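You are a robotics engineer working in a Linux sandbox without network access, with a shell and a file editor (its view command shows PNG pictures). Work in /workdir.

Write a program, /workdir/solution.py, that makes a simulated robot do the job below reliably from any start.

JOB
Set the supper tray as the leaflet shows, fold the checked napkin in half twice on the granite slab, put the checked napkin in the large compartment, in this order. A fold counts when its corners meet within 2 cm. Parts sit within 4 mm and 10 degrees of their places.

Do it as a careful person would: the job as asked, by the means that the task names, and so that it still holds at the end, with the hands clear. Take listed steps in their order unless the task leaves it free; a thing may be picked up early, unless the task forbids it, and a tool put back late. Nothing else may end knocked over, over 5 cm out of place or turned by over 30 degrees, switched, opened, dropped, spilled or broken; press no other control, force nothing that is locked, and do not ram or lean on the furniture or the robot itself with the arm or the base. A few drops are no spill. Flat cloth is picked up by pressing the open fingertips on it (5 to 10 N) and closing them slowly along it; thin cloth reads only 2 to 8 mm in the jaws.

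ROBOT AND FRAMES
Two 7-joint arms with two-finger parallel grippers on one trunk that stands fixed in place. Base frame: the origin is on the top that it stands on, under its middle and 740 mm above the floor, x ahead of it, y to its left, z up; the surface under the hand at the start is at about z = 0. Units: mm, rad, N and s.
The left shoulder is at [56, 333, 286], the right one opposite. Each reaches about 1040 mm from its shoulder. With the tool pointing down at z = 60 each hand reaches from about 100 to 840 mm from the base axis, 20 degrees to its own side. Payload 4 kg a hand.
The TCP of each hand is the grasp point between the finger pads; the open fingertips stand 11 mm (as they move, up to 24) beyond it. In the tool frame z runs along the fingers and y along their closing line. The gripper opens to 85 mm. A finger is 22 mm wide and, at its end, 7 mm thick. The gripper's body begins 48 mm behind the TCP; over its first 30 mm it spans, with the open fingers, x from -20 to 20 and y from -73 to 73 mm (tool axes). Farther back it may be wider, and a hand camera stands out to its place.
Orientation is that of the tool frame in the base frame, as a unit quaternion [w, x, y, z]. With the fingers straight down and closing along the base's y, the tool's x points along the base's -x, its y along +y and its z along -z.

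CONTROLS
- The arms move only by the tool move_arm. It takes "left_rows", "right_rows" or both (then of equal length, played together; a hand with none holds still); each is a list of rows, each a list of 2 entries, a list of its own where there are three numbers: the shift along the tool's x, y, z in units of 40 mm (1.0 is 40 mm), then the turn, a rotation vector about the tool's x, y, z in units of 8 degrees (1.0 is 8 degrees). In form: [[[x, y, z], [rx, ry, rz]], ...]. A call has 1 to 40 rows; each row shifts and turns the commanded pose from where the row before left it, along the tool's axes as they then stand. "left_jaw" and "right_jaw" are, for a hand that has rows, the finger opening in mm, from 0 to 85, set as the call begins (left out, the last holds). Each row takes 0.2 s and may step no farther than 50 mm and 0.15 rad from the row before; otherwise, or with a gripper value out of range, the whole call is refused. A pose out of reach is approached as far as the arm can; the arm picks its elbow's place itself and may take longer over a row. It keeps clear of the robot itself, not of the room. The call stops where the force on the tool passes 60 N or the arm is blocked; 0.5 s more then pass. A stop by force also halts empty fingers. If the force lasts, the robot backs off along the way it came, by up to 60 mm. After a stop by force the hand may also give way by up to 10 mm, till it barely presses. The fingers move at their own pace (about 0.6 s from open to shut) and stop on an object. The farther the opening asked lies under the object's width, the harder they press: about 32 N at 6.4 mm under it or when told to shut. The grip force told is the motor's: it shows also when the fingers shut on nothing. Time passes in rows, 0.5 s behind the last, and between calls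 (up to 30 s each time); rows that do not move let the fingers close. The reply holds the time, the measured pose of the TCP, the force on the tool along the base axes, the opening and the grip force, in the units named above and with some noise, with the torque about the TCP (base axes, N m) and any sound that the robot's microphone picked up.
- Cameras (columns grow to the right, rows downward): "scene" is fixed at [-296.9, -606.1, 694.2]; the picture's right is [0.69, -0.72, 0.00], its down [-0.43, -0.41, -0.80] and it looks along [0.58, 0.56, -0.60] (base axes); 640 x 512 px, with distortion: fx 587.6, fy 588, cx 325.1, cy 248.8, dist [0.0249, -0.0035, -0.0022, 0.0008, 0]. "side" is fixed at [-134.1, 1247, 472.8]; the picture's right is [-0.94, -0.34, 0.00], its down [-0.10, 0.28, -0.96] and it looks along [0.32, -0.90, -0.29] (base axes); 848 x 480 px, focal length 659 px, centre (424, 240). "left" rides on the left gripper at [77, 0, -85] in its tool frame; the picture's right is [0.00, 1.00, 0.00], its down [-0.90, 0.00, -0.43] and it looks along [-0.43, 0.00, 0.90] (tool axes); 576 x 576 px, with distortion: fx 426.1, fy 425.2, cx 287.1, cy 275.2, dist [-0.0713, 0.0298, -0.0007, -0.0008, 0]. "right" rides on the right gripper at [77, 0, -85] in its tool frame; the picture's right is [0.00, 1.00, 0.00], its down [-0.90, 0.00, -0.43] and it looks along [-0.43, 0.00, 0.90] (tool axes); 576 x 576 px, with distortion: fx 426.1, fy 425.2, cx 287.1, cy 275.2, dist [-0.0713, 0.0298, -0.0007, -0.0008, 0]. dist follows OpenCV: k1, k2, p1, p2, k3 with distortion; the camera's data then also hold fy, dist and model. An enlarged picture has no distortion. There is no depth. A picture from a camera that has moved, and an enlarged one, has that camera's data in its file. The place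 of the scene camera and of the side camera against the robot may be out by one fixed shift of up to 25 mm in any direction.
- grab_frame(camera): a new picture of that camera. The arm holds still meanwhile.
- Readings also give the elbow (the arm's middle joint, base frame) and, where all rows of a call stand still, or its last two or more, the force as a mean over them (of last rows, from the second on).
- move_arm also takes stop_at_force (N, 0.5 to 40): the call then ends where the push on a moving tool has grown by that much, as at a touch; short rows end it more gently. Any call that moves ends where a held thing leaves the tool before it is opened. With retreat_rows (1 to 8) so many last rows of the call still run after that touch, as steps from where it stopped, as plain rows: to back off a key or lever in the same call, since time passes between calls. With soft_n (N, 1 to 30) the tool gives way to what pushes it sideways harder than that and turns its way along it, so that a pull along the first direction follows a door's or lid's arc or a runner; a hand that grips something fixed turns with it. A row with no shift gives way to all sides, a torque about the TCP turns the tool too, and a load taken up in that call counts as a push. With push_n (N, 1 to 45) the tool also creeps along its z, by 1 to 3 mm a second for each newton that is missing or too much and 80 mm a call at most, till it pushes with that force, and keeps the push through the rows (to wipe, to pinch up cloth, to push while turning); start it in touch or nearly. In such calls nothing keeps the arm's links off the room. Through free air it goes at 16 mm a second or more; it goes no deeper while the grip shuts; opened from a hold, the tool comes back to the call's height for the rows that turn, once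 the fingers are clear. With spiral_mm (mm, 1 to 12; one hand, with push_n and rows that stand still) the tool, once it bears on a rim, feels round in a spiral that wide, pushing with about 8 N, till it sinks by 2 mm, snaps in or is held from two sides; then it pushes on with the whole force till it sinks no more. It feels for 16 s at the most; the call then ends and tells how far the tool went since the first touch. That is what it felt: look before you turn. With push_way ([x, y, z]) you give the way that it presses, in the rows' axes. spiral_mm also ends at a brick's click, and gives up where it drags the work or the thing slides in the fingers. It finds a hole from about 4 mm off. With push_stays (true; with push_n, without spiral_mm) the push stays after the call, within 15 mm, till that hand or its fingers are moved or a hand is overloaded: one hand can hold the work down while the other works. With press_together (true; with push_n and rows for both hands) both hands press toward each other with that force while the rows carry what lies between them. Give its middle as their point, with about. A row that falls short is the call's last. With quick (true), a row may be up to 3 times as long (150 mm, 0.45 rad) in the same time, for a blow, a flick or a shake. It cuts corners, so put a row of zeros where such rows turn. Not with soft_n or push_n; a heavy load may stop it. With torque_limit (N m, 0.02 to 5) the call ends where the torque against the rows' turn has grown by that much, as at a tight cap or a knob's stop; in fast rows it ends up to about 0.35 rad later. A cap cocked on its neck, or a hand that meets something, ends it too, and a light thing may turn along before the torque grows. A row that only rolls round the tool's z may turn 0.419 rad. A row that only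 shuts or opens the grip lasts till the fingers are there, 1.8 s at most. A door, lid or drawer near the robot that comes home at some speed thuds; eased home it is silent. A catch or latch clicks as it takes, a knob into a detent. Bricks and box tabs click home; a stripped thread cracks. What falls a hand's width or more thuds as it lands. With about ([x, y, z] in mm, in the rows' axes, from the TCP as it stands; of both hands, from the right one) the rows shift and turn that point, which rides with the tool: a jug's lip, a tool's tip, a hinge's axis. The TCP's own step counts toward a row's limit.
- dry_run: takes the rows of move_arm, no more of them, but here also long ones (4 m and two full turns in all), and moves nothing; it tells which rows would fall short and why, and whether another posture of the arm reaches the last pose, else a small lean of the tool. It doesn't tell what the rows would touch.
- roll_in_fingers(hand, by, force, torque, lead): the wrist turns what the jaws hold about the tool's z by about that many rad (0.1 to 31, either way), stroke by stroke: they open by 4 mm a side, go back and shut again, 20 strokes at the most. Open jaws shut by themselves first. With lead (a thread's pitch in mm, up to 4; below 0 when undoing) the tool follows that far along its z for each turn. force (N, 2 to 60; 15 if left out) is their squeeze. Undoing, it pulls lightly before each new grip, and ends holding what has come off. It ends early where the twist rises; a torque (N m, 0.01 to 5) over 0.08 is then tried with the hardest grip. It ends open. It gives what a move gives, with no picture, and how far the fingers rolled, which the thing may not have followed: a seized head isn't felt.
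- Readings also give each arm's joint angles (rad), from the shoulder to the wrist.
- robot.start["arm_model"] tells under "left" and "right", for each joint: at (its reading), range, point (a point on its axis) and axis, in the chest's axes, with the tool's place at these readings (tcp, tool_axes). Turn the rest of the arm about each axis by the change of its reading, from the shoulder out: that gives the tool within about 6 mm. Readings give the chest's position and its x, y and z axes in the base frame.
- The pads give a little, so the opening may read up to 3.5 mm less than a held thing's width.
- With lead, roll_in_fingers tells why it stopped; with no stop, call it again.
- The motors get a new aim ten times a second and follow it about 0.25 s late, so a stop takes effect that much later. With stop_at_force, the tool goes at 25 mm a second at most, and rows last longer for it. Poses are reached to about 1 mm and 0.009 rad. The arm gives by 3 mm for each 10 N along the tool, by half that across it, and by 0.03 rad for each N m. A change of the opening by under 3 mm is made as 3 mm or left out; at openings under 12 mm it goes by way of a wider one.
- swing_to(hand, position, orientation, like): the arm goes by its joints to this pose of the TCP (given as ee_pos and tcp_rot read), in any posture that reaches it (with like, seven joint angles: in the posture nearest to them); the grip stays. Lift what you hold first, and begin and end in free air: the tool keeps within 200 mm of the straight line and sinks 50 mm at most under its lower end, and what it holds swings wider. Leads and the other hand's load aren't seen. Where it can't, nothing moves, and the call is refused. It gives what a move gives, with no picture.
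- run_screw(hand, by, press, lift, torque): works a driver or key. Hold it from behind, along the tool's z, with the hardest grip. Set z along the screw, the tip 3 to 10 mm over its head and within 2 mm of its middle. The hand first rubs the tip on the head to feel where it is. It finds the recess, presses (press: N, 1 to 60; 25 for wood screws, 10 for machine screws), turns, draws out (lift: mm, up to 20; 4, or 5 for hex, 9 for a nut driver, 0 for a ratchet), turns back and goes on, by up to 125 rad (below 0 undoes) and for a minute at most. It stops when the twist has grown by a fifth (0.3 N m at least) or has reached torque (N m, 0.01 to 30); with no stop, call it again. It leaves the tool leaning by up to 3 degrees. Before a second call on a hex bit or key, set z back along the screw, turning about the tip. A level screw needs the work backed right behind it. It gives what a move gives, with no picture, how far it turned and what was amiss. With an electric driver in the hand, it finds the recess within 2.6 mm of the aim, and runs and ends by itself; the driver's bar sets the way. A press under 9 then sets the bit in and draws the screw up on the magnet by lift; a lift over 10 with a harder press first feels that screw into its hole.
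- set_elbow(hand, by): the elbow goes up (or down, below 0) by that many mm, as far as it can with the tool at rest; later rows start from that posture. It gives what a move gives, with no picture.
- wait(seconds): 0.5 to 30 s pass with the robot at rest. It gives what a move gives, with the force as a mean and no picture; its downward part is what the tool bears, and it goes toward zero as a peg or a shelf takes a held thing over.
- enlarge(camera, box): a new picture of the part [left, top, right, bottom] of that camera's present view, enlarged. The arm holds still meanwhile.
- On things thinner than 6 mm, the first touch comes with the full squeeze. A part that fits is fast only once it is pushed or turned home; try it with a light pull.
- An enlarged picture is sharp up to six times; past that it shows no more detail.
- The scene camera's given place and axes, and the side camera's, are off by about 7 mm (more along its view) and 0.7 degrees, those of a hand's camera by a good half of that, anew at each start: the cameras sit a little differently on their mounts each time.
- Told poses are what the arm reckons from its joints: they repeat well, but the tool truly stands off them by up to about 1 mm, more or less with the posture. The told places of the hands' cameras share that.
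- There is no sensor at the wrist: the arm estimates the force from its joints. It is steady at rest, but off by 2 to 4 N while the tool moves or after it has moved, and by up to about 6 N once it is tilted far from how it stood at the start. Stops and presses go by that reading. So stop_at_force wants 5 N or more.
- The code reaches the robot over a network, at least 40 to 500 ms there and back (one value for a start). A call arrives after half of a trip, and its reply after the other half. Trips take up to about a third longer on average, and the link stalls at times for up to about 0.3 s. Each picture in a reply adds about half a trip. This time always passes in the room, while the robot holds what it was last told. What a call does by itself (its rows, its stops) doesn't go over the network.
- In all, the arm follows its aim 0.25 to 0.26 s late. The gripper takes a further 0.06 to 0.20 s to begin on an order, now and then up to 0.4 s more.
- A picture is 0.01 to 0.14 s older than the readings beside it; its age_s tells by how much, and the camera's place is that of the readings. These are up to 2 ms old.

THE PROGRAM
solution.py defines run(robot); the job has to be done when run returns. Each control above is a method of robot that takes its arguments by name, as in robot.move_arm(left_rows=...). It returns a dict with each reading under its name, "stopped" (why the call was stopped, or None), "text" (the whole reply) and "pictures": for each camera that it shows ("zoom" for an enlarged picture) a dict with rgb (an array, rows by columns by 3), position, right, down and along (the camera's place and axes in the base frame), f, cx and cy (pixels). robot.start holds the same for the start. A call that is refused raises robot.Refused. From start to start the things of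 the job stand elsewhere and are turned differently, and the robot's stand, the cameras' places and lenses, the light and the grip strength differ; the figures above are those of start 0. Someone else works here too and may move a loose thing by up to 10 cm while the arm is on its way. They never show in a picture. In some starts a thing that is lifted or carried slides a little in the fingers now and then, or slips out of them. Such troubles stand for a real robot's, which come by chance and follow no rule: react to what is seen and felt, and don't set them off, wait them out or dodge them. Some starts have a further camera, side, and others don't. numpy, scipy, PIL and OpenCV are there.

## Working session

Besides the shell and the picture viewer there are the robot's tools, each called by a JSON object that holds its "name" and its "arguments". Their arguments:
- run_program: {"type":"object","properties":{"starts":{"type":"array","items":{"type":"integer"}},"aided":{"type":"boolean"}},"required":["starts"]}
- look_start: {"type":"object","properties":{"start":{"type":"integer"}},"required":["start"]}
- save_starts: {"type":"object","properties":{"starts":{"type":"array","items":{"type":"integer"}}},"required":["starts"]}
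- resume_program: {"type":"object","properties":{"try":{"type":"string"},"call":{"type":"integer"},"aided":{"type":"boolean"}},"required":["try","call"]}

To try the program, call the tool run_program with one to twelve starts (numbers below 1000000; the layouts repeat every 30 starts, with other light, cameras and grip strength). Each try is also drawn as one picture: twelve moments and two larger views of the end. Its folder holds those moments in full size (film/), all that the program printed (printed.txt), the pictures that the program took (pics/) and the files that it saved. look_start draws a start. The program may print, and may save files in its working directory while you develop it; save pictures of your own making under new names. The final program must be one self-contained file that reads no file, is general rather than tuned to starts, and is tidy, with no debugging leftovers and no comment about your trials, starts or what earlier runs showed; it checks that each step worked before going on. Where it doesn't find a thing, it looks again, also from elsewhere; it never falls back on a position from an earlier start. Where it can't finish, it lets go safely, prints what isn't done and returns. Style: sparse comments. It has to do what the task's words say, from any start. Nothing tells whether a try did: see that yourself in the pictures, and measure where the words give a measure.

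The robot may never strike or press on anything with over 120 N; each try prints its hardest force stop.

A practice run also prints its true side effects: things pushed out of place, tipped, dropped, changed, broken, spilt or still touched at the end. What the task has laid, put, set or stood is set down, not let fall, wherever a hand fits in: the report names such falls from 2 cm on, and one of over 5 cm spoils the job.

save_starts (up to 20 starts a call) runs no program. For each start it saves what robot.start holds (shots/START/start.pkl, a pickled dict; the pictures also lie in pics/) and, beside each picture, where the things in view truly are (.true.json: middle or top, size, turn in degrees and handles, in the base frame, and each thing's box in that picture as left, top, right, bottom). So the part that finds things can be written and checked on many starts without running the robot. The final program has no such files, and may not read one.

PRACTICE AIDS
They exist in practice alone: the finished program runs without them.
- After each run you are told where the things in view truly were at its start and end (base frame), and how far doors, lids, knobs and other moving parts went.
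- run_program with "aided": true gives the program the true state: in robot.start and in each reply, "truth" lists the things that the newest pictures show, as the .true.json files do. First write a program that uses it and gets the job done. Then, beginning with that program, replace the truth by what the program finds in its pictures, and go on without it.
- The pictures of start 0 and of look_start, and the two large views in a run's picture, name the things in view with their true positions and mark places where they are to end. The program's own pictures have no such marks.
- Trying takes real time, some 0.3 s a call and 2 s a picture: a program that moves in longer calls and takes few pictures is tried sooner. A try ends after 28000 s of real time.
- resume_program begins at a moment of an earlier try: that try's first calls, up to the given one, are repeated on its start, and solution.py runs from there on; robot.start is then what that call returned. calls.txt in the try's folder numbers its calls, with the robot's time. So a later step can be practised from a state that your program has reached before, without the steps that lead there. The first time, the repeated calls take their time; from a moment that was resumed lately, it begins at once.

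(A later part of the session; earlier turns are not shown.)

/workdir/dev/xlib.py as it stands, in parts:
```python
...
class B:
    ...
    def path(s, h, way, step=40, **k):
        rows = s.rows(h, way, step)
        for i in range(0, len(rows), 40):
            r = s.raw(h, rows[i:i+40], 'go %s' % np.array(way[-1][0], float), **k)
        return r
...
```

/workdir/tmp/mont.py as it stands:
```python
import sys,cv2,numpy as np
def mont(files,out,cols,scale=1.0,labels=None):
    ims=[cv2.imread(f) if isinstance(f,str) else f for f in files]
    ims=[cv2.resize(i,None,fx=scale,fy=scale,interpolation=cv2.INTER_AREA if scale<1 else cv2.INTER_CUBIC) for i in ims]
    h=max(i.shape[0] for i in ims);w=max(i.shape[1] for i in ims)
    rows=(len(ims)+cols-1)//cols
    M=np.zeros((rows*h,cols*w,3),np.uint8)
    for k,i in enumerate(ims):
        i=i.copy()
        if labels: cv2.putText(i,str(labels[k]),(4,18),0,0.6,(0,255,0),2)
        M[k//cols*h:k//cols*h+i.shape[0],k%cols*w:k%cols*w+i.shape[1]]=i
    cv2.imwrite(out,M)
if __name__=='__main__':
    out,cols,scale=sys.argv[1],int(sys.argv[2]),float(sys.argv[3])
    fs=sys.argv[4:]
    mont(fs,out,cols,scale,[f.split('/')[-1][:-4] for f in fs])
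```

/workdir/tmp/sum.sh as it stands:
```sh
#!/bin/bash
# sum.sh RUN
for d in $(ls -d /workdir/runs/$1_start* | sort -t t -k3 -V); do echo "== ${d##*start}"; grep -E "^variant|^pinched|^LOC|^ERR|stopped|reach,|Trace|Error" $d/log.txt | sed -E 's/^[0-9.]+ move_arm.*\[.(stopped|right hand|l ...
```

{"name": "run_program", "arguments": {"starts": [1441,1471,1501,1531,1561,1591,1621,1651,1681,1711,1741,1771], "aided": true}}

```text
start 1441: the program ran to its end; ended at 22 s after 12 calls; force stops 0; side effects: none; picture: runs/012_start1441/film.png
truly, at the start (base frame, mm): soup cup middle [119.0, -215.0, 34.0], turned -61.0 degrees; soup cup cover middle [304.0, -238.0, 17.0], turned -103.0 degrees; salt pot middle [503.0, -54.0, 27.0], turned 155.0 degrees; pepper pot middle [505.0, -152.0, 27.0], turned -71.0 degrees; relish dish middle [434.0, -202.0, 16.0], turned -82.0 degrees; beech soup spoon middle [233.0, -122.0, 7.0], turned -121.0 degrees; checked napkin middle [371.0, -806.0, 8.0], its own corners [[209.0, -634.0, 9.0], [202.0, -958.0, 9.0], [525.0, -972.0, 9.0], [532.0, -648.0, 9.0]], 100% lying open; granite slab top [371.0, -806.0, 8.0], turned -91.0 degrees; large compartment top [301.0, -404.0, 6.0], turned -91.0 degrees; leaflet middle [646.0, -390.0, 133.0], turned -91.0 degrees; supper tray middle [357.0, -435.0, 9.0], turned -91.0 degrees; empanada middle [422.0, 59.0, 23.0], turned -88.0 degrees; empanada middle [340.0, 60.0, 23.0], turned -97.0 degrees; walnut board middle [340.0, 60.0, 6.0], turned -91.0 degrees; empanada middle [258.0, 61.0, 23.0], turned -86.0 degrees; white pizza box right front ear middle [468.0, 249.0, 2.0], turned to -0.0 degrees (shut 90.0, open 0.0)
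truly, at the end (base frame, mm): soup cup middle [119.0, -215.0, 34.0], turned -61.0 degrees; soup cup cover middle [304.0, -238.0, 17.0], turned -103.0 degrees; salt pot middle [503.0, -54.0, 27.0], turned 155.0 degrees; pepper pot middle [505.0, -152.0, 27.0], turned -71.0 degrees; relish dish middle [434.0, -202.0, 16.0], turned -82.0 degrees; beech soup spoon middle [233.0, -122.0, 7.0], turned -121.0 degrees; checked napkin middle [360.0, -826.0, 9.0], its own corners [[192.0, -663.0, 9.0], [224.0, -979.0, 9.0], [512.0, -988.0, 9.0], [516.0, -665.0, 9.0]], 100% lying open; granite slab top [371.0, -806.0, 8.0], turned -91.0 degrees; large compartment top [301.0, -404.0, 6.0], turned -91.0 degrees; empanada middle [422.0, 59.0, 23.0], turned -88.0 degrees; empanada middle [340.0, 60.0, 23.0], turned -97.0 degrees; walnut board middle [340.0, 60.0, 6.0], turned -91.0 degrees; leaflet middle [646.0, -390.0, 133.0], turned -91.0 degrees; empanada middle [258.0, 61.0, 23.0], turned -86.0 degrees; white pizza box right front ear middle [468.0, 249.0, 2.0], turned to -0.0 degrees (shut 90.0, open 0.0); white pizza box inner wall middle [352.0, 198.0, 2.0], turned to 0.0 degrees (shut 90.0, open 0.0)
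truly, parts that move: white pizza box right front ear turns from 90 (shut) to 0 (open) degrees: -0 at the start, -0 to -0 on the way, -0 at the end; white pizza box inner wall turns from 90 (shut) to 0 (open) degrees: 0 at the start, 0 to 0 on the way, 0 at the end

start 1471: the program ran to its end; ended at 23 s after 12 calls; force stops 0; side effects: none; picture: runs/012_start1471/film.png
truly, at the start (base frame, mm): soup cup middle [119.0, -215.0, 34.0], turned -61.0 degrees; soup cup cover middle [304.0, -238.0, 17.0], turned -103.0 degrees; salt pot middle [503.0, -54.0, 27.0], turned 155.0 degrees; pepper pot middle [505.0, -152.0, 27.0], turned -71.0 degrees; relish dish middle [434.0, -202.0, 16.0], turned -82.0 degrees; beech soup spoon middle [233.0, -122.0, 7.0], turned -121.0 degrees; checked napkin middle [371.0, -806.0, 8.0], its own corners [[209.0, -634.0, 9.0], [202.0, -958.0, 9.0], [525.0, -972.0, 9.0], [532.0, -648.0, 9.0]], 100% lying open; granite slab top [371.0, -806.0, 8.0], turned -91.0 degrees; large compartment top [301.0, -404.0, 6.0], turned -91.0 degrees; empanada middle [340.0, 60.0, 23.0], turned -97.0 degrees; empanada middle [422.0, 59.0, 23.0], turned -88.0 degrees; walnut board middle [340.0, 60.0, 6.0], turned -91.0 degrees; empanada middle [258.0, 61.0, 23.0], turned -86.0 degrees; supper tray middle [357.0, -435.0, 9.0], turned -91.0 degrees; leaflet middle [646.0, -390.0, 133.0], turned -91.0 degrees; white pizza box inner wall middle [352.0, 198.0, 2.0], turned to 0.0 degrees (shut 90.0, open 0.0)
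truly, at the end (base frame, mm): soup cup middle [119.0, -215.0, 34.0], turned -61.0 degrees; soup cup cover middle [304.0, -238.0, 17.0], turned -103.0 degrees; salt pot middle [503.0, -54.0, 27.0], turned 155.0 degrees; pepper pot middle [505.0, -152.0, 27.0], turned -71.0 degrees; relish dish middle [434.0, -202.0, 16.0], turned -82.0 degrees; beech soup spoon middle [233.0, -122.0, 7.0], turned -121.0 degrees; checked napkin middle [356.0, -737.0, 11.0], its own corners [[187.0, -650.0, 9.0], [207.0, -652.0, 10.0], [520.0, -690.0, 9.0], [510.0, -655.0, 9.0]], 54% lying open; granite slab top [371.0, -806.0, 8.0], turned -91.0 degrees; large compartment top [301.0, -404.0, 6.0], turned -91.0 degrees; empanada middle [340.0, 60.0, 23.0], turned -97.0 degrees; empanada middle [422.0, 59.0, 23.0], turned -88.0 degrees; walnut board middle [340.0, 60.0, 6.0], turned -91.0 degrees; empanada middle [258.0, 61.0, 23.0], turned -86.0 degrees; white pizza box inner wall middle [352.0, 198.0, 2.0], turned to 0.0 degrees (shut 90.0, open 0.0); white pizza box wall top middle [352.0, 225.0, 2.0], turned to -0.0 degrees (shut 90.0, open 0.0); white pizza box front wall middle [353.0, 252.0, 2.0], turned to -0.0 degrees (shut 90.0, open 0.0)
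truly, parts that move: white pizza box inner wall turns from 90 (shut) to 0 (open) degrees: 0 at the start, 0 to 0 on the way, 0 at the end; white pizza box wall top turns from 90 (shut) to 0 (open) degrees: -0 at the start, -0 to -0 on the way, -0 at the end; white pizza box front wall turns from 90 (shut) to 0 (open) degrees: -0 at the start, -0 to -0 on the way, -0 at the end

start 1501: the program ran to its end; ended at 22 s after 12 calls; force stops 0; side effects: none; picture: runs/012_start1501/film.png
truly, at the start (base frame, mm): soup cup middle [119.0, -215.0, 34.0], turned -61.0 degrees; soup cup cover middle [304.0, -238.0, 17.0], turned -103.0 degrees; salt pot middle [503.0, -54.0, 27.0], turned 155.0 degrees; pepper pot middle [505.0, -152.0, 27.0], turned -71.0 degrees; relish dish middle [434.0, -202.0, 16.0], turned -82.0 degrees; beech soup spoon middle [233.0, -122.0, 7.0], turned -121.0 degrees; checked napkin middle [371.0, -806.0, 8.0], its own corners [[209.0, -634.0, 9.0], [202.0, -958.0, 9.0], [525.0, -972.0, 9.0], [532.0, -648.0, 9.0]], 100% lying open; granite slab top [371.0, -806.0, 8.0], turned -91.0 degrees; large compartment top [301.0, -404.0, 6.0], turned -91.0 degrees; supper tray middle [357.0, -435.0, 9.0], turned -91.0 degrees; leaflet middle [646.0, -390.0, 133.0], turned -91.0 degrees; empanada middle [340.0, 60.0, 23.0], turned -97.0 degrees; empanada middle [422.0, 59.0, 23.0], turned -88.0 degrees; walnut board middle [340.0, 60.0, 6.0], turned -91.0 degrees; empanada middle [258.0, 61.0, 23.0], turned -86.0 degrees; white pizza box inner wall middle [352.0, 198.0, 2.0], turned to 0.0 degrees (shut 90.0, open 0.0)
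truly, at the end (base frame, mm): soup cup middle [119.0, -215.0, 34.0], turned -61.0 degrees; soup cup cover middle [304.0, -238.0, 17.0], turned -103.0 degrees; salt pot middle [503.0, -54.0, 27.0], turned 155.0 degrees; pepper pot middle [505.0, -152.0, 27.0], turned -71.0 degrees; relish dish middle [434.0, -202.0, 16.0], turned -82.0 degrees; beech soup spoon middle [233.0, -122.0, 7.0], turned -121.0 degrees; checked napkin middle [363.0, -740.0, 13.0], its own corners [[198.0, -657.0, 9.0], [279.0, -742.0, 10.0], [517.0, -686.0, 10.0], [521.0, -662.0, 9.0]], 50% lying open; granite slab top [371.0, -806.0, 8.0], turned -91.0 degrees; large compartment top [301.0, -404.0, 6.0], turned -91.0 degrees; empanada middle [340.0, 60.0, 23.0], turned -97.0 degrees; empanada middle [422.0, 59.0, 23.0], turned -88.0 degrees; walnut board middle [340.0, 60.0, 6.0], turned -91.0 degrees; empanada middle [258.0, 61.0, 23.0], turned -86.0 degrees; white pizza box inner wall middle [352.0, 198.0, 2.0], turned to 0.0 degrees (shut 90.0, open 0.0); white pizza box wall top middle [352.0, 225.0, 2.0], turned to -0.0 degrees (shut 90.0, open 0.0); supper tray middle [357.0, -435.0, 9.0], turned -91.0 degrees
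truly, parts that move: white pizza box inner wall turns from 90 (shut) to 0 (open) degrees: 0 at the start, 0 to 0 on the way, 0 at the end; white pizza box wall top turns from 90 (shut) to 0 (open) degrees: -0 at the start, -0 to -0 on the way, -0 at the end; white pizza box front wall turns from 90 (shut) to 0 (open) degrees: -0 at the start, -0 to -0 on the way, -0 at the end

start 1531: the program ran to its end; ended at 32 s after 13 calls; force stops 0; side effects: none; picture: runs/012_start1531/film.png
truly, at the start (base frame, mm): soup cup middle [119.0, -215.0, 34.0], turned -61.0 degrees; soup cup cover middle [304.0, -238.0, 17.0], turned -103.0 degrees; salt pot middle [503.0, -54.0, 27.0], turned 155.0 degrees; pepper pot middle [505.0, -152.0, 27.0], turned -71.0 degrees; relish dish middle [434.0, -202.0, 16.0], turned -82.0 degrees; beech soup spoon middle [233.0, -122.0, 7.0], turned -121.0 degrees; checked napkin middle [371.0, -806.0, 8.0], its own corners [[209.0, -634.0, 9.0], [202.0, -958.0, 9.0], [525.0, -972.0, 9.0], [532.0, -648.0, 9.0]], 100% lying open; granite slab top [371.0, -806.0, 8.0], turned -91.0 degrees; large compartment top [301.0, -404.0, 6.0], turned -91.0 degrees; supper tray middle [357.0, -435.0, 9.0], turned -91.0 degrees; empanada middle [422.0, 59.0, 23.0], turned -88.0 degrees; leaflet middle [646.0, -390.0, 133.0], turned -91.0 degrees; empanada middle [340.0, 60.0, 23.0], turned -97.0 degrees; walnut board middle [340.0, 60.0, 6.0], turned -91.0 degrees; empanada middle [258.0, 61.0, 23.0], turned -86.0 degrees; white pizza box right front ear middle [468.0, 249.0, 2.0], turned to -0.0 degrees (shut 90.0, open 0.0)
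truly, at the end (base frame, mm): soup cup middle [119.0, -215.0, 34.0], turned -61.0 degrees; soup cup cover middle [304.0, -238.0, 17.0], turned -103.0 degrees; salt pot middle [503.0, -54.0, 27.0], turned 155.0 degrees; pepper pot middle [505.0, -152.0, 27.0], turned -71.0 degrees; relish dish middle [434.0, -202.0, 16.0], turned -82.0 degrees; beech soup spoon middle [233.0, -122.0, 7.0], turned -121.0 degrees; checked napkin middle [348.0, -745.0, 13.0], its own corners [[185.0, -663.0, 9.0], [199.0, -680.0, 42.0], [467.0, -796.0, 26.0], [509.0, -662.0, 9.0]], 49% lying open; granite slab top [371.0, -806.0, 8.0], turned -91.0 degrees; large compartment top [301.0, -404.0, 6.0], turned -91.0 degrees; empanada middle [422.0, 59.0, 23.0], turned -88.0 degrees; empanada middle [340.0, 60.0, 23.0], turned -97.0 degrees; walnut board middle [340.0, 60.0, 6.0], turned -91.0 degrees; leaflet middle [646.0, -390.0, 133.0], turned -91.0 degrees; empanada middle [258.0, 61.0, 23.0], turned -86.0 degrees; white pizza box right front ear middle [468.0, 249.0, 2.0], turned to -0.0 degrees (shut 90.0, open 0.0); white pizza box inner wall middle [352.0, 198.0, 2.0], turned to 0.0 degrees (shut 90.0, open 0.0)
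truly, parts that move: white pizza box right front ear turns from 90 (shut) to 0 (open) degrees: -0 at the start, -0 to -0 on the way, -0 at the end; white pizza box inner wall turns from 90 (shut) to 0 (open) degrees: 0 at the start, 0 to 0 on the way, 0 at the end

start 1561: the program ran to its end; ended at 35 s after 14 calls; force stops 0; side effects: none; picture: runs/012_start1561/film.png
truly, at the start (base frame, mm): soup cup middle [119.0, -215.0, 34.0], turned -61.0 degrees; soup cup cover middle [304.0, -238.0, 17.0], turned -103.0 degrees; salt pot middle [503.0, -54.0, 27.0], turned 155.0 degrees; pepper pot middle [505.0, -152.0, 27.0], turned -71.0 degrees; relish dish middle [434.0, -202.0, 16.0], turned -82.0 degrees; beech soup spoon middle [233.0, -122.0, 7.0], turned -121.0 degrees; checked napkin middle [371.0, -806.0, 8.0], its own corners [[209.0, -634.0, 9.0], [202.0, -958.0, 9.0], [525.0, -972.0, 9.0], [532.0, -648.0, 9.0]], 100% lying open; granite slab top [371.0, -806.0, 8.0], turned -91.0 degrees; large compartment top [301.0, -404.0, 6.0], turned -91.0 degrees; supper tray middle [357.0, -435.0, 9.0], turned -91.0 degrees; leaflet middle [646.0, -390.0, 133.0], turned -91.0 degrees; empanada middle [422.0, 59.0, 23.0], turned -88.0 degrees; empanada middle [340.0, 60.0, 23.0], turned -97.0 degrees; walnut board middle [340.0, 60.0, 6.0], turned -91.0 degrees; empanada middle [258.0, 61.0, 23.0], turned -86.0 degrees; white pizza box inner wall middle [352.0, 198.0, 2.0], turned to 0.0 degrees (shut 90.0, open 0.0)
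truly, at the end (base frame, mm): soup cup middle [119.0, -215.0, 34.0], turned -61.0 degrees; soup cup cover middle [304.0, -238.0, 17.0], turned -103.0 degrees; salt pot middle [503.0, -54.0, 27.0], turned 155.0 degrees; pepper pot middle [505.0, -152.0, 27.0], turned -71.0 degrees; relish dish middle [434.0, -202.0, 16.0], turned -82.0 degrees; beech soup spoon middle [233.0, -122.0, 7.0], turned -121.0 degrees; checked napkin middle [360.0, -730.0, 10.0], its own corners [[192.0, -659.0, 9.0], [196.0, -657.0, 11.0], [511.0, -639.0, 9.0], [516.0, -659.0, 9.0]], 54% lying open; granite slab top [371.0, -806.0, 8.0], turned -91.0 degrees; large compartment top [301.0, -404.0, 6.0], turned -91.0 degrees; empanada middle [422.0, 59.0, 23.0], turned -88.0 degrees; empanada middle [340.0, 60.0, 23.0], turned -97.0 degrees; walnut board middle [340.0, 60.0, 6.0], turned -91.0 degrees; empanada middle [258.0, 61.0, 23.0], turned -86.0 degrees; white pizza box inner wall middle [352.0, 198.0, 2.0], turned to 0.0 degrees (shut 90.0, open 0.0); white pizza box wall top middle [352.0, 225.0, 2.0], turned to -0.0 degrees (shut 90.0, open 0.0); supper tray middle [357.0, -435.0, 9.0], turned -91.0 degrees
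truly, parts that move: white pizza box inner wall turns from 90 (shut) to 0 (open) degrees: 0 at the start, 0 to 0 on the way, 0 at the end; white pizza box wall top turns from 90 (shut) to 0 (open) degrees: -0 at the start, -0 to -0 on the way, -0 at the end; white pizza box front wall turns from 90 (shut) to 0 (open) degrees: -0 at the start, -0 to -0 on the way, -0 at the end

start 1591: the program ran to its end; ended at 26 s after 12 calls; force stops 0; side effects: none; picture: runs/012_start1591/film.png
truly, at the start (base frame, mm): soup cup middle [119.0, -215.0, 34.0], turned -61.0 degrees; soup cup cover middle [304.0, -238.0, 17.0], turned -103.0 degrees; salt pot middle [503.0, -54.0, 27.0], turned 155.0 degrees; pepper pot middle [505.0, -152.0, 27.0], turned -71.0 degrees; relish dish middle [434.0, -202.0, 16.0], turned -82.0 degrees; beech soup spoon middle [233.0, -122.0, 7.0], turned -121.0 degrees; checked napkin middle [371.0, -806.0, 8.0], its own corners [[209.0, -634.0, 9.0], [202.0, -958.0, 9.0], [525.0, -972.0, 9.0], [532.0, -648.0, 9.0]], 100% lying open; granite slab top [371.0, -806.0, 8.0], turned -91.0 degrees; large compartment top [301.0, -404.0, 6.0], turned -91.0 degrees; supper tray middle [357.0, -435.0, 9.0], turned -91.0 degrees; empanada middle [422.0, 59.0, 23.0], turned -88.0 degrees; leaflet middle [646.0, -390.0, 133.0], turned -91.0 degrees; empanada middle [340.0, 60.0, 23.0], turned -97.0 degrees; walnut board middle [340.0, 60.0, 6.0], turned -91.0 degrees; white pizza box right front ear middle [468.0, 249.0, 2.0], turned to -0.0 degrees (shut 90.0, open 0.0); empanada middle [258.0, 61.0, 23.0], turned -86.0 degrees
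truly, at the end (base frame, mm): soup cup middle [119.0, -215.0, 34.0], turned -61.0 degrees; soup cup cover middle [304.0, -238.0, 17.0], turned -103.0 degrees; salt pot middle [503.0, -54.0, 27.0], turned 155.0 degrees; pepper pot middle [505.0, -152.0, 27.0], turned -71.0 degrees; relish dish middle [434.0, -202.0, 16.0], turned -82.0 degrees; beech soup spoon middle [233.0, -122.0, 7.0], turned -121.0 degrees; checked napkin middle [369.0, -813.0, 8.0], its own corners [[204.0, -645.0, 9.0], [203.0, -966.0, 9.0], [524.0, -976.0, 9.0], [527.0, -652.0, 9.0]], 100% lying open; granite slab top [371.0, -806.0, 8.0], turned -91.0 degrees; large compartment top [301.0, -404.0, 6.0], turned -91.0 degrees; empanada middle [422.0, 59.0, 23.0], turned -88.0 degrees; empanada middle [340.0, 60.0, 23.0], turned -97.0 degrees; walnut board middle [340.0, 60.0, 6.0], turned -91.0 degrees; white pizza box right front ear middle [468.0, 249.0, 2.0], turned to -0.0 degrees (shut 90.0, open 0.0); empanada middle [258.0, 61.0, 23.0], turned -86.0 degrees; white pizza box inner wall middle [352.0, 198.0, 2.0], turned to 0.0 degrees (shut 90.0, open 0.0); supper tray middle [357.0, -435.0, 9.0], turned -91.0 degrees
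truly, parts that move: white pizza box right front ear turns from 90 (shut) to 0 (open) degrees: -0 at the start, -0 to -0 on the way, -0 at the end; white pizza box inner wall turns from 90 (shut) to 0 (open) degrees: 0 at the start, 0 to 0 on the way, 0 at the end

start 1621: the program ran to its end; ended at 52 s after 26 calls; force stops 0; side effects: none; picture: runs/012_start1621/film.png
truly, at the start (base frame, mm): soup cup middle [119.0, -215.0, 34.0], turned -61.0 degrees; soup cup cover middle [304.0, -238.0, 17.0], turned -103.0 degrees; salt pot middle [503.0, -54.0, 27.0], turned 155.0 degrees; pepper pot middle [505.0, -152.0, 27.0], turned -71.0 degrees; relish dish middle [434.0, -202.0, 16.0], turned -82.0 degrees; beech soup spoon middle [233.0, -122.0, 7.0], turned -121.0 degrees; checked napkin middle [371.0, -806.0, 8.0], its own corners [[209.0, -634.0, 9.0], [202.0, -958.0, 9.0], [525.0, -972.0, 9.0], [532.0, -648.0, 9.0]], 100% lying open; granite slab top [371.0, -806.0, 8.0], turned -91.0 degrees; large compartment top [301.0, -404.0, 6.0], turned -91.0 degrees; empanada middle [422.0, 59.0, 23.0], turned -88.0 degrees; supper tray middle [357.0, -435.0, 9.0], turned -91.0 degrees; empanada middle [340.0, 60.0, 23.0], turned -97.0 degrees; walnut board middle [340.0, 60.0, 6.0], turned -91.0 degrees; empanada middle [258.0, 61.0, 23.0], turned -86.0 degrees; leaflet middle [646.0, -390.0, 133.0], turned -91.0 degrees; white pizza box inner wall middle [352.0, 198.0, 2.0], turned to 0.0 degrees (shut 90.0, open 0.0)
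truly, at the end (base frame, mm): soup cup middle [119.0, -215.0, 34.0], turned -61.0 degrees; soup cup cover middle [304.0, -238.0, 17.0], turned -103.0 degrees; salt pot middle [503.0, -54.0, 27.0], turned 155.0 degrees; pepper pot middle [505.0, -152.0, 27.0], turned -71.0 degrees; relish dish middle [434.0, -202.0, 16.0], turned -82.0 degrees; beech soup spoon middle [233.0, -122.0, 7.0], turned -121.0 degrees; checked napkin middle [365.0, -713.0, 14.0], its own corners [[194.0, -615.0, 9.0], [211.0, -695.0, 31.0], [503.0, -738.0, 11.0], [518.0, -616.0, 9.0]], 53% lying open; granite slab top [371.0, -806.0, 8.0], turned -91.0 degrees; large compartment top [301.0, -404.0, 6.0], turned -91.0 degrees; empanada middle [422.0, 59.0, 23.0], turned -88.0 degrees; empanada middle [340.0, 60.0, 23.0], turned -97.0 degrees; walnut board middle [340.0, 60.0, 6.0], turned -91.0 degrees; empanada middle [258.0, 61.0, 23.0], turned -86.0 degrees; leaflet middle [646.0, -390.0, 133.0], turned -91.0 degrees; white pizza box inner wall middle [352.0, 198.0, 2.0], turned to 0.0 degrees (shut 90.0, open 0.0); supper tray middle [357.0, -435.0, 9.0], turned -91.0 degrees
truly, parts that move: white pizza box inner wall turns from 90 (shut) to 0 (open) degrees: 0 at the start, 0 to 0 on the way, 0 at the end

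start 1651: the program ran to its end; ended at 58 s after 26 calls; force stops 0; side effects: none; picture: runs/012_start1651/film.png
truly, at the start (base frame, mm): soup cup middle [119.0, -215.0, 34.0], turned -61.0 degrees; soup cup cover middle [304.0, -238.0, 17.0], turned -103.0 degrees; salt pot middle [503.0, -54.0, 27.0], turned 155.0 degrees; pepper pot middle [505.0, -152.0, 27.0], turned -71.0 degrees; relish dish middle [434.0, -202.0, 16.0], turned -82.0 degrees; beech soup spoon middle [233.0, -122.0, 7.0], turned -121.0 degrees; checked napkin middle [371.0, -806.0, 8.0], its own corners [[209.0, -634.0, 9.0], [202.0, -958.0, 9.0], [525.0, -972.0, 9.0], [532.0, -648.0, 9.0]], 100% lying open; granite slab top [371.0, -806.0, 8.0], turned -91.0 degrees; large compartment top [301.0, -404.0, 6.0], turned -91.0 degrees; supper tray middle [357.0, -435.0, 9.0], turned -91.0 degrees; leaflet middle [646.0, -390.0, 133.0], turned -91.0 degrees; empanada middle [340.0, 60.0, 23.0], turned -97.0 degrees; empanada middle [422.0, 59.0, 23.0], turned -88.0 degrees; walnut board middle [340.0, 60.0, 6.0], turned -91.0 degrees; empanada middle [258.0, 61.0, 23.0], turned -86.0 degrees; white pizza box inner wall middle [352.0, 198.0, 2.0], turned to 0.0 degrees (shut 90.0, open 0.0)
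truly, at the end (base frame, mm): soup cup middle [119.0, -215.0, 34.0], turned -61.0 degrees; soup cup cover middle [304.0, -238.0, 17.0], turned -103.0 degrees; salt pot middle [503.0, -54.0, 27.0], turned 155.0 degrees; pepper pot middle [505.0, -152.0, 27.0], turned -71.0 degrees; relish dish middle [434.0, -202.0, 16.0], turned -82.0 degrees; beech soup spoon middle [233.0, -122.0, 7.0], turned -121.0 degrees; checked napkin middle [344.0, -754.0, 12.0], its own corners [[194.0, -638.0, 9.0], [201.0, -667.0, 22.0], [423.0, -855.0, 9.0], [515.0, -685.0, 9.0]], 53% lying open; granite slab top [371.0, -806.0, 8.0], turned -91.0 degrees; large compartment top [301.0, -404.0, 6.0], turned -91.0 degrees; empanada middle [340.0, 60.0, 23.0], turned -97.0 degrees; empanada middle [422.0, 59.0, 23.0], turned -88.0 degrees; walnut board middle [340.0, 60.0, 6.0], turned -91.0 degrees; empanada middle [258.0, 61.0, 23.0], turned -86.0 degrees; white pizza box inner wall middle [352.0, 198.0, 2.0], turned to 0.0 degrees (shut 90.0, open 0.0); white pizza box wall top middle [352.0, 225.0, 2.0], turned to -0.0 degrees (shut 90.0, open 0.0); supper tray middle [357.0, -435.0, 9.0], turned -91.0 degrees
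truly, parts that move: white pizza box inner wall turns from 90 (shut) to 0 (open) degrees: 0 at the start, 0 to 0 on the way, 0 at the end; white pizza box wall top turns from 90 (shut) to 0 (open) degrees: -0 at the start, -0 to -0 on the way, -0 at the end; white pizza box front wall turns from 90 (shut) to 0 (open) degrees: -0 at the start, -0 to -0 on the way, -0 at the end

start 1681: the program ran to its end; ended at 56 s after 26 calls; force stops 0; side effects: none; picture: runs/012_start1681/film.png
truly, at the start (base frame, mm): soup cup middle [119.0, -215.0, 34.0], turned -61.0 degrees; soup cup cover middle [304.0, -238.0, 17.0], turned -103.0 degrees; salt pot middle [503.0, -54.0, 27.0], turned 155.0 degrees; pepper pot middle [505.0, -152.0, 27.0], turned -71.0 degrees; relish dish middle [434.0, -202.0, 16.0], turned -82.0 degrees; beech soup spoon middle [233.0, -122.0, 7.0], turned -121.0 degrees; checked napkin middle [371.0, -806.0, 8.0], its own corners [[209.0, -634.0, 9.0], [202.0, -958.0, 9.0], [525.0, -972.0, 9.0], [532.0, -648.0, 9.0]], 100% lying open; granite slab top [371.0, -806.0, 8.0], turned -91.0 degrees; large compartment top [301.0, -404.0, 6.0], turned -91.0 degrees; empanada middle [422.0, 59.0, 23.0], turned -88.0 degrees; empanada middle [340.0, 60.0, 23.0], turned -97.0 degrees; walnut board middle [340.0, 60.0, 6.0], turned -91.0 degrees; empanada middle [258.0, 61.0, 23.0], turned -86.0 degrees; white pizza box inner wall middle [352.0, 198.0, 2.0], turned to 0.0 degrees (shut 90.0, open 0.0); supper tray middle [357.0, -435.0, 9.0], turned -91.0 degrees; white pizza box wall top middle [352.0, 225.0, 2.0], turned to -0.0 degrees (shut 90.0, open 0.0)
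truly, at the end (base frame, mm): soup cup middle [119.0, -215.0, 34.0], turned -61.0 degrees; soup cup cover middle [304.0, -238.0, 17.0], turned -103.0 degrees; salt pot middle [503.0, -54.0, 27.0], turned 155.0 degrees; pepper pot middle [505.0, -152.0, 27.0], turned -71.0 degrees; relish dish middle [434.0, -202.0, 16.0], turned -82.0 degrees; beech soup spoon middle [233.0, -122.0, 7.0], turned -121.0 degrees; checked napkin middle [337.0, -757.0, 11.0], its own corners [[214.0, -604.0, 9.0], [204.0, -661.0, 26.0], [397.0, -887.0, 9.0], [521.0, -705.0, 9.0]], 60% lying open; granite slab top [371.0, -806.0, 8.0], turned -91.0 degrees; large compartment top [301.0, -404.0, 6.0], turned -91.0 degrees; empanada middle [422.0, 59.0, 23.0], turned -88.0 degrees; empanada middle [340.0, 60.0, 23.0], turned -97.0 degrees; walnut board middle [340.0, 60.0, 6.0], turned -91.0 degrees; empanada middle [258.0, 61.0, 23.0], turned -86.0 degrees; white pizza box inner wall middle [352.0, 198.0, 2.0], turned to 0.0 degrees (shut 90.0, open 0.0); white pizza box wall top middle [352.0, 225.0, 2.0], turned to -0.0 degrees (shut 90.0, open 0.0); white pizza box front wall middle [353.0, 252.0, 2.0], turned to -0.0 degrees (shut 90.0, open 0.0)
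truly, parts that move: white pizza box inner wall turns from 90 (shut) to 0 (open) degrees: 0 at the start, 0 to 0 on the way, 0 at the end; white pizza box wall top turns from 90 (shut) to 0 (open) degrees: -0 at the start, -0 to -0 on the way, -0 at the end; white pizza box front wall turns from 90 (shut) to 0 (open) degrees: -0 at the start, -0 to -0 on the way, -0 at the end

start 1711: the program ran to its end; ended at 54 s after 25 calls; force stops 0; side effects: none; picture: runs/012_start1711/film.png
truly, at the start (base frame, mm): soup cup middle [119.0, -215.0, 34.0], turned -61.0 degrees; soup cup cover middle [304.0, -238.0, 17.0], turned -103.0 degrees; salt pot middle [503.0, -54.0, 27.0], turned 155.0 degrees; pepper pot middle [505.0, -152.0, 27.0], turned -71.0 degrees; relish dish middle [434.0, -202.0, 16.0], turned -82.0 degrees; beech soup spoon middle [233.0, -122.0, 7.0], turned -121.0 degrees; checked napkin middle [371.0, -806.0, 8.0], its own corners [[209.0, -634.0, 9.0], [202.0, -958.0, 9.0], [525.0, -972.0, 9.0], [532.0, -648.0, 9.0]], 100% lying open; granite slab top [371.0, -806.0, 8.0], turned -91.0 degrees; large compartment top [301.0, -404.0, 6.0], turned -91.0 degrees; empanada middle [422.0, 59.0, 23.0], turned -88.0 degrees; empanada middle [340.0, 60.0, 23.0], turned -97.0 degrees; walnut board middle [340.0, 60.0, 6.0], turned -91.0 degrees; supper tray middle [357.0, -435.0, 9.0], turned -91.0 degrees; empanada middle [258.0, 61.0, 23.0], turned -86.0 degrees; leaflet middle [646.0, -390.0, 133.0], turned -91.0 degrees; white pizza box right front ear middle [468.0, 249.0, 2.0], turned to -0.0 degrees (shut 90.0, open 0.0)
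truly, at the end (base frame, mm): soup cup middle [119.0, -215.0, 34.0], turned -61.0 degrees; soup cup cover middle [304.0, -238.0, 17.0], turned -103.0 degrees; salt pot middle [503.0, -54.0, 27.0], turned 155.0 degrees; pepper pot middle [505.0, -152.0, 27.0], turned -71.0 degrees; relish dish middle [434.0, -202.0, 16.0], turned -82.0 degrees; beech soup spoon middle [233.0, -122.0, 7.0], turned -121.0 degrees; checked napkin middle [367.0, -721.0, 12.0], its own corners [[203.0, -607.0, 9.0], [213.0, -690.0, 25.0], [482.0, -769.0, 20.0], [526.0, -623.0, 9.0]], 58% lying open; granite slab top [371.0, -806.0, 8.0], turned -91.0 degrees; large compartment top [301.0, -404.0, 6.0], turned -91.0 degrees; empanada middle [422.0, 59.0, 23.0], turned -88.0 degrees; empanada middle [340.0, 60.0, 23.0], turned -97.0 degrees; walnut board middle [340.0, 60.0, 6.0], turned -91.0 degrees; empanada middle [258.0, 61.0, 23.0], turned -86.0 degrees; white pizza box right front ear middle [468.0, 249.0, 2.0], turned to -0.0 degrees (shut 90.0, open 0.0); leaflet middle [646.0, -390.0, 133.0], turned -91.0 degrees; white pizza box inner wall middle [352.0, 198.0, 2.0], turned to 0.0 degrees (shut 90.0, open 0.0)
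truly, parts that move: white pizza box right front ear turns from 90 (shut) to 0 (open) degrees: -0 at the start, -0 to -0 on the way, -0 at the end; white pizza box inner wall turns from 90 (shut) to 0 (open) degrees: 0 at the start, 0 to 0 on the way, 0 at the end

start 1741: the program ran to its end; ended at 54 s after 26 calls; force stops 0; side effects: none; picture: runs/012_start1741/film.png
truly, at the start (base frame, mm): soup cup middle [119.0, -215.0, 34.0], turned -61.0 degrees; soup cup cover middle [304.0, -238.0, 17.0], turned -103.0 degrees; salt pot middle [503.0, -54.0, 27.0], turned 155.0 degrees; pepper pot middle [505.0, -152.0, 27.0], turned -71.0 degrees; relish dish middle [434.0, -202.0, 16.0], turned -82.0 degrees; beech soup spoon middle [233.0, -122.0, 7.0], turned -121.0 degrees; checked napkin middle [371.0, -806.0, 8.0], its own corners [[209.0, -634.0, 9.0], [202.0, -958.0, 9.0], [525.0, -972.0, 9.0], [532.0, -648.0, 9.0]], 100% lying open; granite slab top [371.0, -806.0, 8.0], turned -91.0 degrees; large compartment top [301.0, -404.0, 6.0], turned -91.0 degrees; leaflet middle [646.0, -390.0, 133.0], turned -91.0 degrees; supper tray middle [357.0, -435.0, 9.0], turned -91.0 degrees; empanada middle [422.0, 59.0, 23.0], turned -88.0 degrees; empanada middle [340.0, 60.0, 23.0], turned -97.0 degrees; walnut board middle [340.0, 60.0, 6.0], turned -91.0 degrees; empanada middle [258.0, 61.0, 23.0], turned -86.0 degrees; white pizza box right front ear middle [468.0, 249.0, 2.0], turned to -0.0 degrees (shut 90.0, open 0.0)
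truly, at the end (base frame, mm): soup cup middle [119.0, -215.0, 34.0], turned -61.0 degrees; soup cup cover middle [304.0, -238.0, 17.0], turned -103.0 degrees; salt pot middle [503.0, -54.0, 27.0], turned 155.0 degrees; pepper pot middle [505.0, -152.0, 27.0], turned -71.0 degrees; relish dish middle [434.0, -202.0, 16.0], turned -82.0 degrees; beech soup spoon middle [233.0, -122.0, 7.0], turned -121.0 degrees; checked napkin middle [347.0, -735.0, 10.0], its own corners [[190.0, -632.0, 9.0], [198.0, -658.0, 23.0], [497.0, -700.0, 23.0], [511.0, -671.0, 9.0]], 53% lying open; granite slab top [371.0, -806.0, 8.0], turned -91.0 degrees; large compartment top [301.0, -404.0, 6.0], turned -91.0 degrees; empanada middle [422.0, 59.0, 23.0], turned -88.0 degrees; empanada middle [340.0, 60.0, 23.0], turned -97.0 degrees; walnut board middle [340.0, 60.0, 6.0], turned -91.0 degrees; empanada middle [258.0, 61.0, 23.0], turned -86.0 degrees; white pizza box right front ear middle [468.0, 249.0, 2.0], turned to -0.0 degrees (shut 90.0, open 0.0); white pizza box inner wall middle [352.0, 198.0, 2.0], turned to 0.0 degrees (shut 90.0, open 0.0); leaflet middle [646.0, -390.0, 133.0], turned -91.0 degrees
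truly, parts that move: white pizza box right front ear turns from 90 (shut) to 0 (open) degrees: -0 at the start, -0 to -0 on the way, -0 at the end; white pizza box inner wall turns from 90 (shut) to 0 (open) degrees: 0 at the start, 0 to 0 on the way, 0 at the end

start 1771: the program ran to its end; ended at 51 s after 25 calls; force stops 0; side effects: none; picture: runs/012_start1771/film.png
truly, at the start (base frame, mm): soup cup middle [119.0, -215.0, 34.0], turned -61.0 degrees; soup cup cover middle [304.0, -238.0, 17.0], turned -103.0 degrees; salt pot middle [503.0, -54.0, 27.0], turned 155.0 degrees; pepper pot middle [505.0, -152.0, 27.0], turned -71.0 degrees; relish dish middle [434.0, -202.0, 16.0], turned -82.0 degrees; beech soup spoon middle [233.0, -122.0, 7.0], turned -121.0 degrees; checked napkin middle [371.0, -806.0, 8.0], its own corners [[209.0, -634.0, 9.0], [202.0, -958.0, 9.0], [525.0, -972.0, 9.0], [532.0, -648.0, 9.0]], 100% lying open; granite slab top [371.0, -806.0, 8.0], turned -91.0 degrees; large compartment top [301.0, -404.0, 6.0], turned -91.0 degrees; supper tray middle [357.0, -435.0, 9.0], turned -91.0 degrees; leaflet middle [646.0, -390.0, 133.0], turned -91.0 degrees; empanada middle [340.0, 60.0, 23.0], turned -97.0 degrees; empanada middle [422.0, 59.0, 23.0], turned -88.0 degrees; walnut board middle [340.0, 60.0, 6.0], turned -91.0 degrees; empanada middle [258.0, 61.0, 23.0], turned -86.0 degrees; white pizza box inner wall middle [352.0, 198.0, 2.0], turned to 0.0 degrees (shut 90.0, open 0.0)
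truly, at the end (base frame, mm): soup cup middle [119.0, -215.0, 34.0], turned -61.0 degrees; soup cup cover middle [304.0, -238.0, 17.0], turned -103.0 degrees; salt pot middle [503.0, -54.0, 27.0], turned 155.0 degrees; pepper pot middle [505.0, -152.0, 27.0], turned -71.0 degrees; relish dish middle [434.0, -202.0, 16.0], turned -82.0 degrees; beech soup spoon middle [233.0, -122.0, 7.0], turned -121.0 degrees; checked napkin middle [349.0, -725.0, 12.0], its own corners [[196.0, -595.0, 9.0], [226.0, -654.0, 17.0], [478.0, -721.0, 32.0], [516.0, -644.0, 9.0]], 59% lying open; granite slab top [371.0, -806.0, 8.0], turned -91.0 degrees; large compartment top [301.0, -404.0, 6.0], turned -91.0 degrees; empanada middle [340.0, 60.0, 23.0], turned -97.0 degrees; empanada middle [422.0, 59.0, 23.0], turned -88.0 degrees; walnut board middle [340.0, 60.0, 6.0], turned -91.0 degrees; empanada middle [258.0, 61.0, 23.0], turned -86.0 degrees; white pizza box inner wall middle [352.0, 198.0, 2.0], turned to 0.0 degrees (shut 90.0, open 0.0); white pizza box wall top middle [352.0, 225.0, 2.0], turned to -0.0 degrees (shut 90.0, open 0.0); supper tray middle [357.0, -435.0, 9.0], turned -91.0 degrees
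truly, parts that move: white pizza box inner wall turns from 90 (shut) to 0 (open) degrees: 0 at the start, 0 to 0 on the way, 0 at the end; white pizza box wall top turns from 90 (shut) to 0 (open) degrees: -0 at the start, -0 to -0 on the way, -0 at the end
```

```bash
cd /workdir && tmp/sum.sh 012; python3 - <<'EOF'
import sys,glob,cv2; sys.path.insert(0,'tmp')
from mont import mont
fs=[];L=[]
for s in range(1441,1772,30):
    g=sorted(f for f in glob.glob(f'runs/012_start{s}/pics/*.png') if '/000_' not in f)
    for i in ([0,1] if len(g)<4 else [1,2,3,0]):
        fs.append(cv2.resize(cv2.imread(g[i]),(250,250),interpolation=cv2.INTER_AREA)); L.append(f'{s}:{i}')
mont(fs,'tmp/m1.png',6,1.0,L)
EOF
```

```text
== 1441
variant ('roll', 75, 24, 20, 2, 0)
pinched 1.3
stopped in row 11 (right hand): the held thing left the tool; the commanded pose is now the measured one'] real 19.9
LOC held [[23, -20, 9], [311, -17, 9], [-23, 294, 9], [301, 306, 9]] 28.0 1.0 K1-K3 [  46 -314] K2-K4 [  10 -323]
LOC one [[23, -20, 9], [311, -17, 9], [-23, 294, 9], [301, 306, 9]] 28.0 1.0 K1-K3 [  46 -314] K2-K4 [  10 -323]
== 1471
variant ('roll', 90, 22, 20, 2, 0)
pinched 2.0
LOC held [[-5, 269, 44], [305, 279, 9], [-28, 305, 9], [295, 315, 9]] 44.0 0.53 K1-K3 [ 23 -36] K2-K4 [ 10 -36]
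LOC one [[-8, 306, 10], [306, 282, 9], [-28, 307, 9], [295, 316, 9]] 37.0 0.54 K1-K3 [20 -1] K2-K4 [ 11 -34]
== 1501
variant ('roll', 105, 20, 20, 2, 0)
pinched 1.9
LOC held [[62, 218, 10], [302, 285, 10], [-18, 300, 9], [306, 310, 9]] 40.0 0.49 K1-K3 [ 80 -82] K2-K4 [ -4 -25]
LOC one [[68, 219, 10], [303, 285, 10], [-17, 301, 9], [306, 310, 9]] 38.0 0.5 K1-K3 [ 85 -82] K2-K4 [ -3 -25]
== 1531
variant ('roll', 60, 26, 20, 2, -25)
pinched 1.6
LOC held [[1, 227, 27], [258, 175, 27], [-30, 292, 9], [294, 309, 9]] 33.0 0.48 K1-K3 [ 31 -65] K2-K4 [ -36 -134]
LOC one [[-15, 278, 42], [258, 173, 26], [-30, 294, 9], [294, 309, 9]] 42.0 0.49 K1-K3 [ 15 -16] K2-K4 [ -36 -136]
== 1561
variant ('roll', 75, 24, 20, 2, -25)
pinched 2.0
LOC held [[-1, 235, 15], [295, 332, 9], [-23, 297, 9], [301, 312, 9]] 29.0 0.52 K1-K3 [ 22 -62] K2-K4 [-6 20]
LOC one [[-19, 300, 11], [295, 332, 9], [-23, 298, 9], [301, 312, 9]] 24.0 0.54 K1-K3 [4 2] K2-K4 [-6 20]
== 1591
variant ('roll', 90, 22, 20, 2.5, 0)
pinched 0.0
LOC held [[1, -8, 9], [322, -4, 9], [-12, 313, 9], [311, 320, 9]] 10.0 1.0 K1-K3 [  13 -321] K2-K4 [  11 -324]
LOC one [[1, -8, 9], [322, -4, 9], [-12, 313, 9], [311, 320, 9]] 10.0 1.0 K1-K3 [  13 -321] K2-K4 [  11 -324]
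== 1621
variant ('two', 35, 0, 30, 50)
pinched 2.0
LOC held [[-26, 270, 24], [248, 137, 19], [-17, 364, 9], [299, 297, 9]] 36.0 0.58 K1-K3 [ -9 -94] K2-K4 [ -51 -160]
LOC one [[-23, 287, 31], [247, 136, 18], [-17, 364, 9], [299, 297, 9]] 35.0 0.59 K1-K3 [ -6 -77] K2-K4 [ -52 -161]
pinched 3.2
LOC held [[-2, 264, 31], [275, 244, 24], [-22, 342, 9], [302, 343, 9]] 53.0 0.48 K1-K3 [ 20 -78] K2-K4 [-27 -99]
LOC two [[-2, 263, 31], [291, 233, 11], [-23, 342, 9], [301, 355, 9]] 42.0 0.53 K1-K3 [ 21 -79] K2-K4 [ -10 -122]
== 1651
variant ('two', 35, 0, 55, 50)
pinched 1.9
LOC held [[-20, 268, 32], [208, 102, 9], [-27, 324, 9], [296, 301, 9]] 37.0 0.54 K1-K3 [  7 -56] K2-K4 [ -88 -199]
LOC one [[-27, 295, 22], [208, 102, 9], [-27, 324, 9], [296, 301, 9]] 35.0 0.54 K1-K3 [  0 -29] K2-K4 [ -88 -199]
pinched 1.2
stopped in row 8 (right hand): the held thing left the tool; the commanded pose is now the measured one'] real 16.7
LOC held [[-14, 291, 22], [216, 112, 9], [-22, 319, 9], [301, 286, 9]] 31.0 0.53 K1-K3 [  8 -28] K2-K4 [ -85 -174]
LOC two [[-14, 291, 22], [216, 112, 9], [-22, 319, 9], [301, 286, 9]] 31.0 0.53 K1-K3 [  8 -28] K2-K4 [ -85 -174]
== 1681
variant ('two', 35, -10, 45, 90)
pinched 2.1
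LOC held [[-23, 262, 20], [206, 97, 9], [-19, 350, 9], [300, 298, 9]] 43.0 0.59 K1-K3 [ -4 -88] K2-K4 [ -94 -201]
LOC one [[-23, 296, 25], [205, 96, 9], [-17, 355, 9], [300, 298, 9]] 37.0 0.6 K1-K3 [ -6 -59] K2-K4 [ -95 -202]
pinched 0.3
LOC held [[-11, 297, 26], [192, 79, 9], [-3, 354, 9], [308, 267, 9]] 37.0 0.6 K1-K3 [ -8 -57] K2-K4 [-116 -188]
LOC two [[-11, 297, 26], [192, 79, 9], [-3, 354, 9], [308, 267, 9]] 37.0 0.6 K1-K3 [ -8 -57] K2-K4 [-116 -188]
== 1711
variant ('two', 50, 0, 45, 30)
pinched 1.6
LOC held [[-12, 281, 28], [227, 134, 14], [-5, 377, 7], [304, 287, 9]] 34.0 0.62 K1-K3 [ -7 -96] K2-K4 [ -77 -153]
LOC one [[-16, 295, 26], [227, 134, 15], [-4, 379, 7], [304, 287, 9]] 30.0 0.63 K1-K3 [-12 -84] K2-K4 [ -77 -153]
pinched 4.4
LOC held [[0, 268, 25], [270, 216, 27], [-13, 351, 9], [310, 343, 9]] 34.0 0.55 K1-K3 [ 13 -83] K2-K4 [ -40 -127]
LOC two [[-1, 268, 25], [272, 201, 20], [-14, 351, 9], [309, 349, 9]] 38.0 0.58 K1-K3 [ 13 -83] K2-K4 [ -37 -148]
== 1741
variant ('two', 35, 0, 80, 90)
pinched 2.1
LOC held [[-18, 269, 30], [179, 74, 9], [-26, 324, 9], [296, 300, 9]] 45.0 0.59 K1-K3 [  8 -55] K2-K4 [-117 -226]
LOC one [[-21, 279, 37], [179, 74, 9], [-26, 325, 9], [296, 300, 9]] 44.0 0.59 K1-K3 [  5 -46] K2-K4 [-117 -226]
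pinched 2.1
LOC held [[-19, 294, 28], [270, 247, 16], [-26, 325, 9], [296, 300, 9]] 49.0 0.53 K1-K3 [  7 -31] K2-K4 [-26 -53]
LOC two [[-17, 300, 23], [284, 271, 23], [-26, 325, 9], [296, 300, 9]] 24.0 0.53 K1-K3 [  9 -25] K2-K4 [-12 -29]
== 1771
variant ('two', 50, 0, 60, 60)
pinched 1.9
LOC held [[-4, 263, 48], [149, 62, 9], [-16, 379, 7], [294, 288, 9]] 48.0 0.65 K1-K3 [  12 -116] K2-K4 [-145 -226]
LOC one [[-5, 316, 18], [144, 58, 9], [-16, 379, 7], [294, 288, 9]] 34.0 0.67 K1-K3 [ 11 -63] K2-K4 [-150 -230]
pinched 2.4
LOC held [[11, 305, 17], [259, 239, 19], [-22, 362, 9], [300, 327, 9]] 42.0 0.58 K1-K3 [ 33 -57] K2-K4 [-41 -88]
LOC two [[11, 305, 17], [265, 249, 32], [-22, 362, 9], [300, 327, 9]] 39.0 0.59 K1-K3 [ 33 -57] K2-K4 [-35 -78]
```

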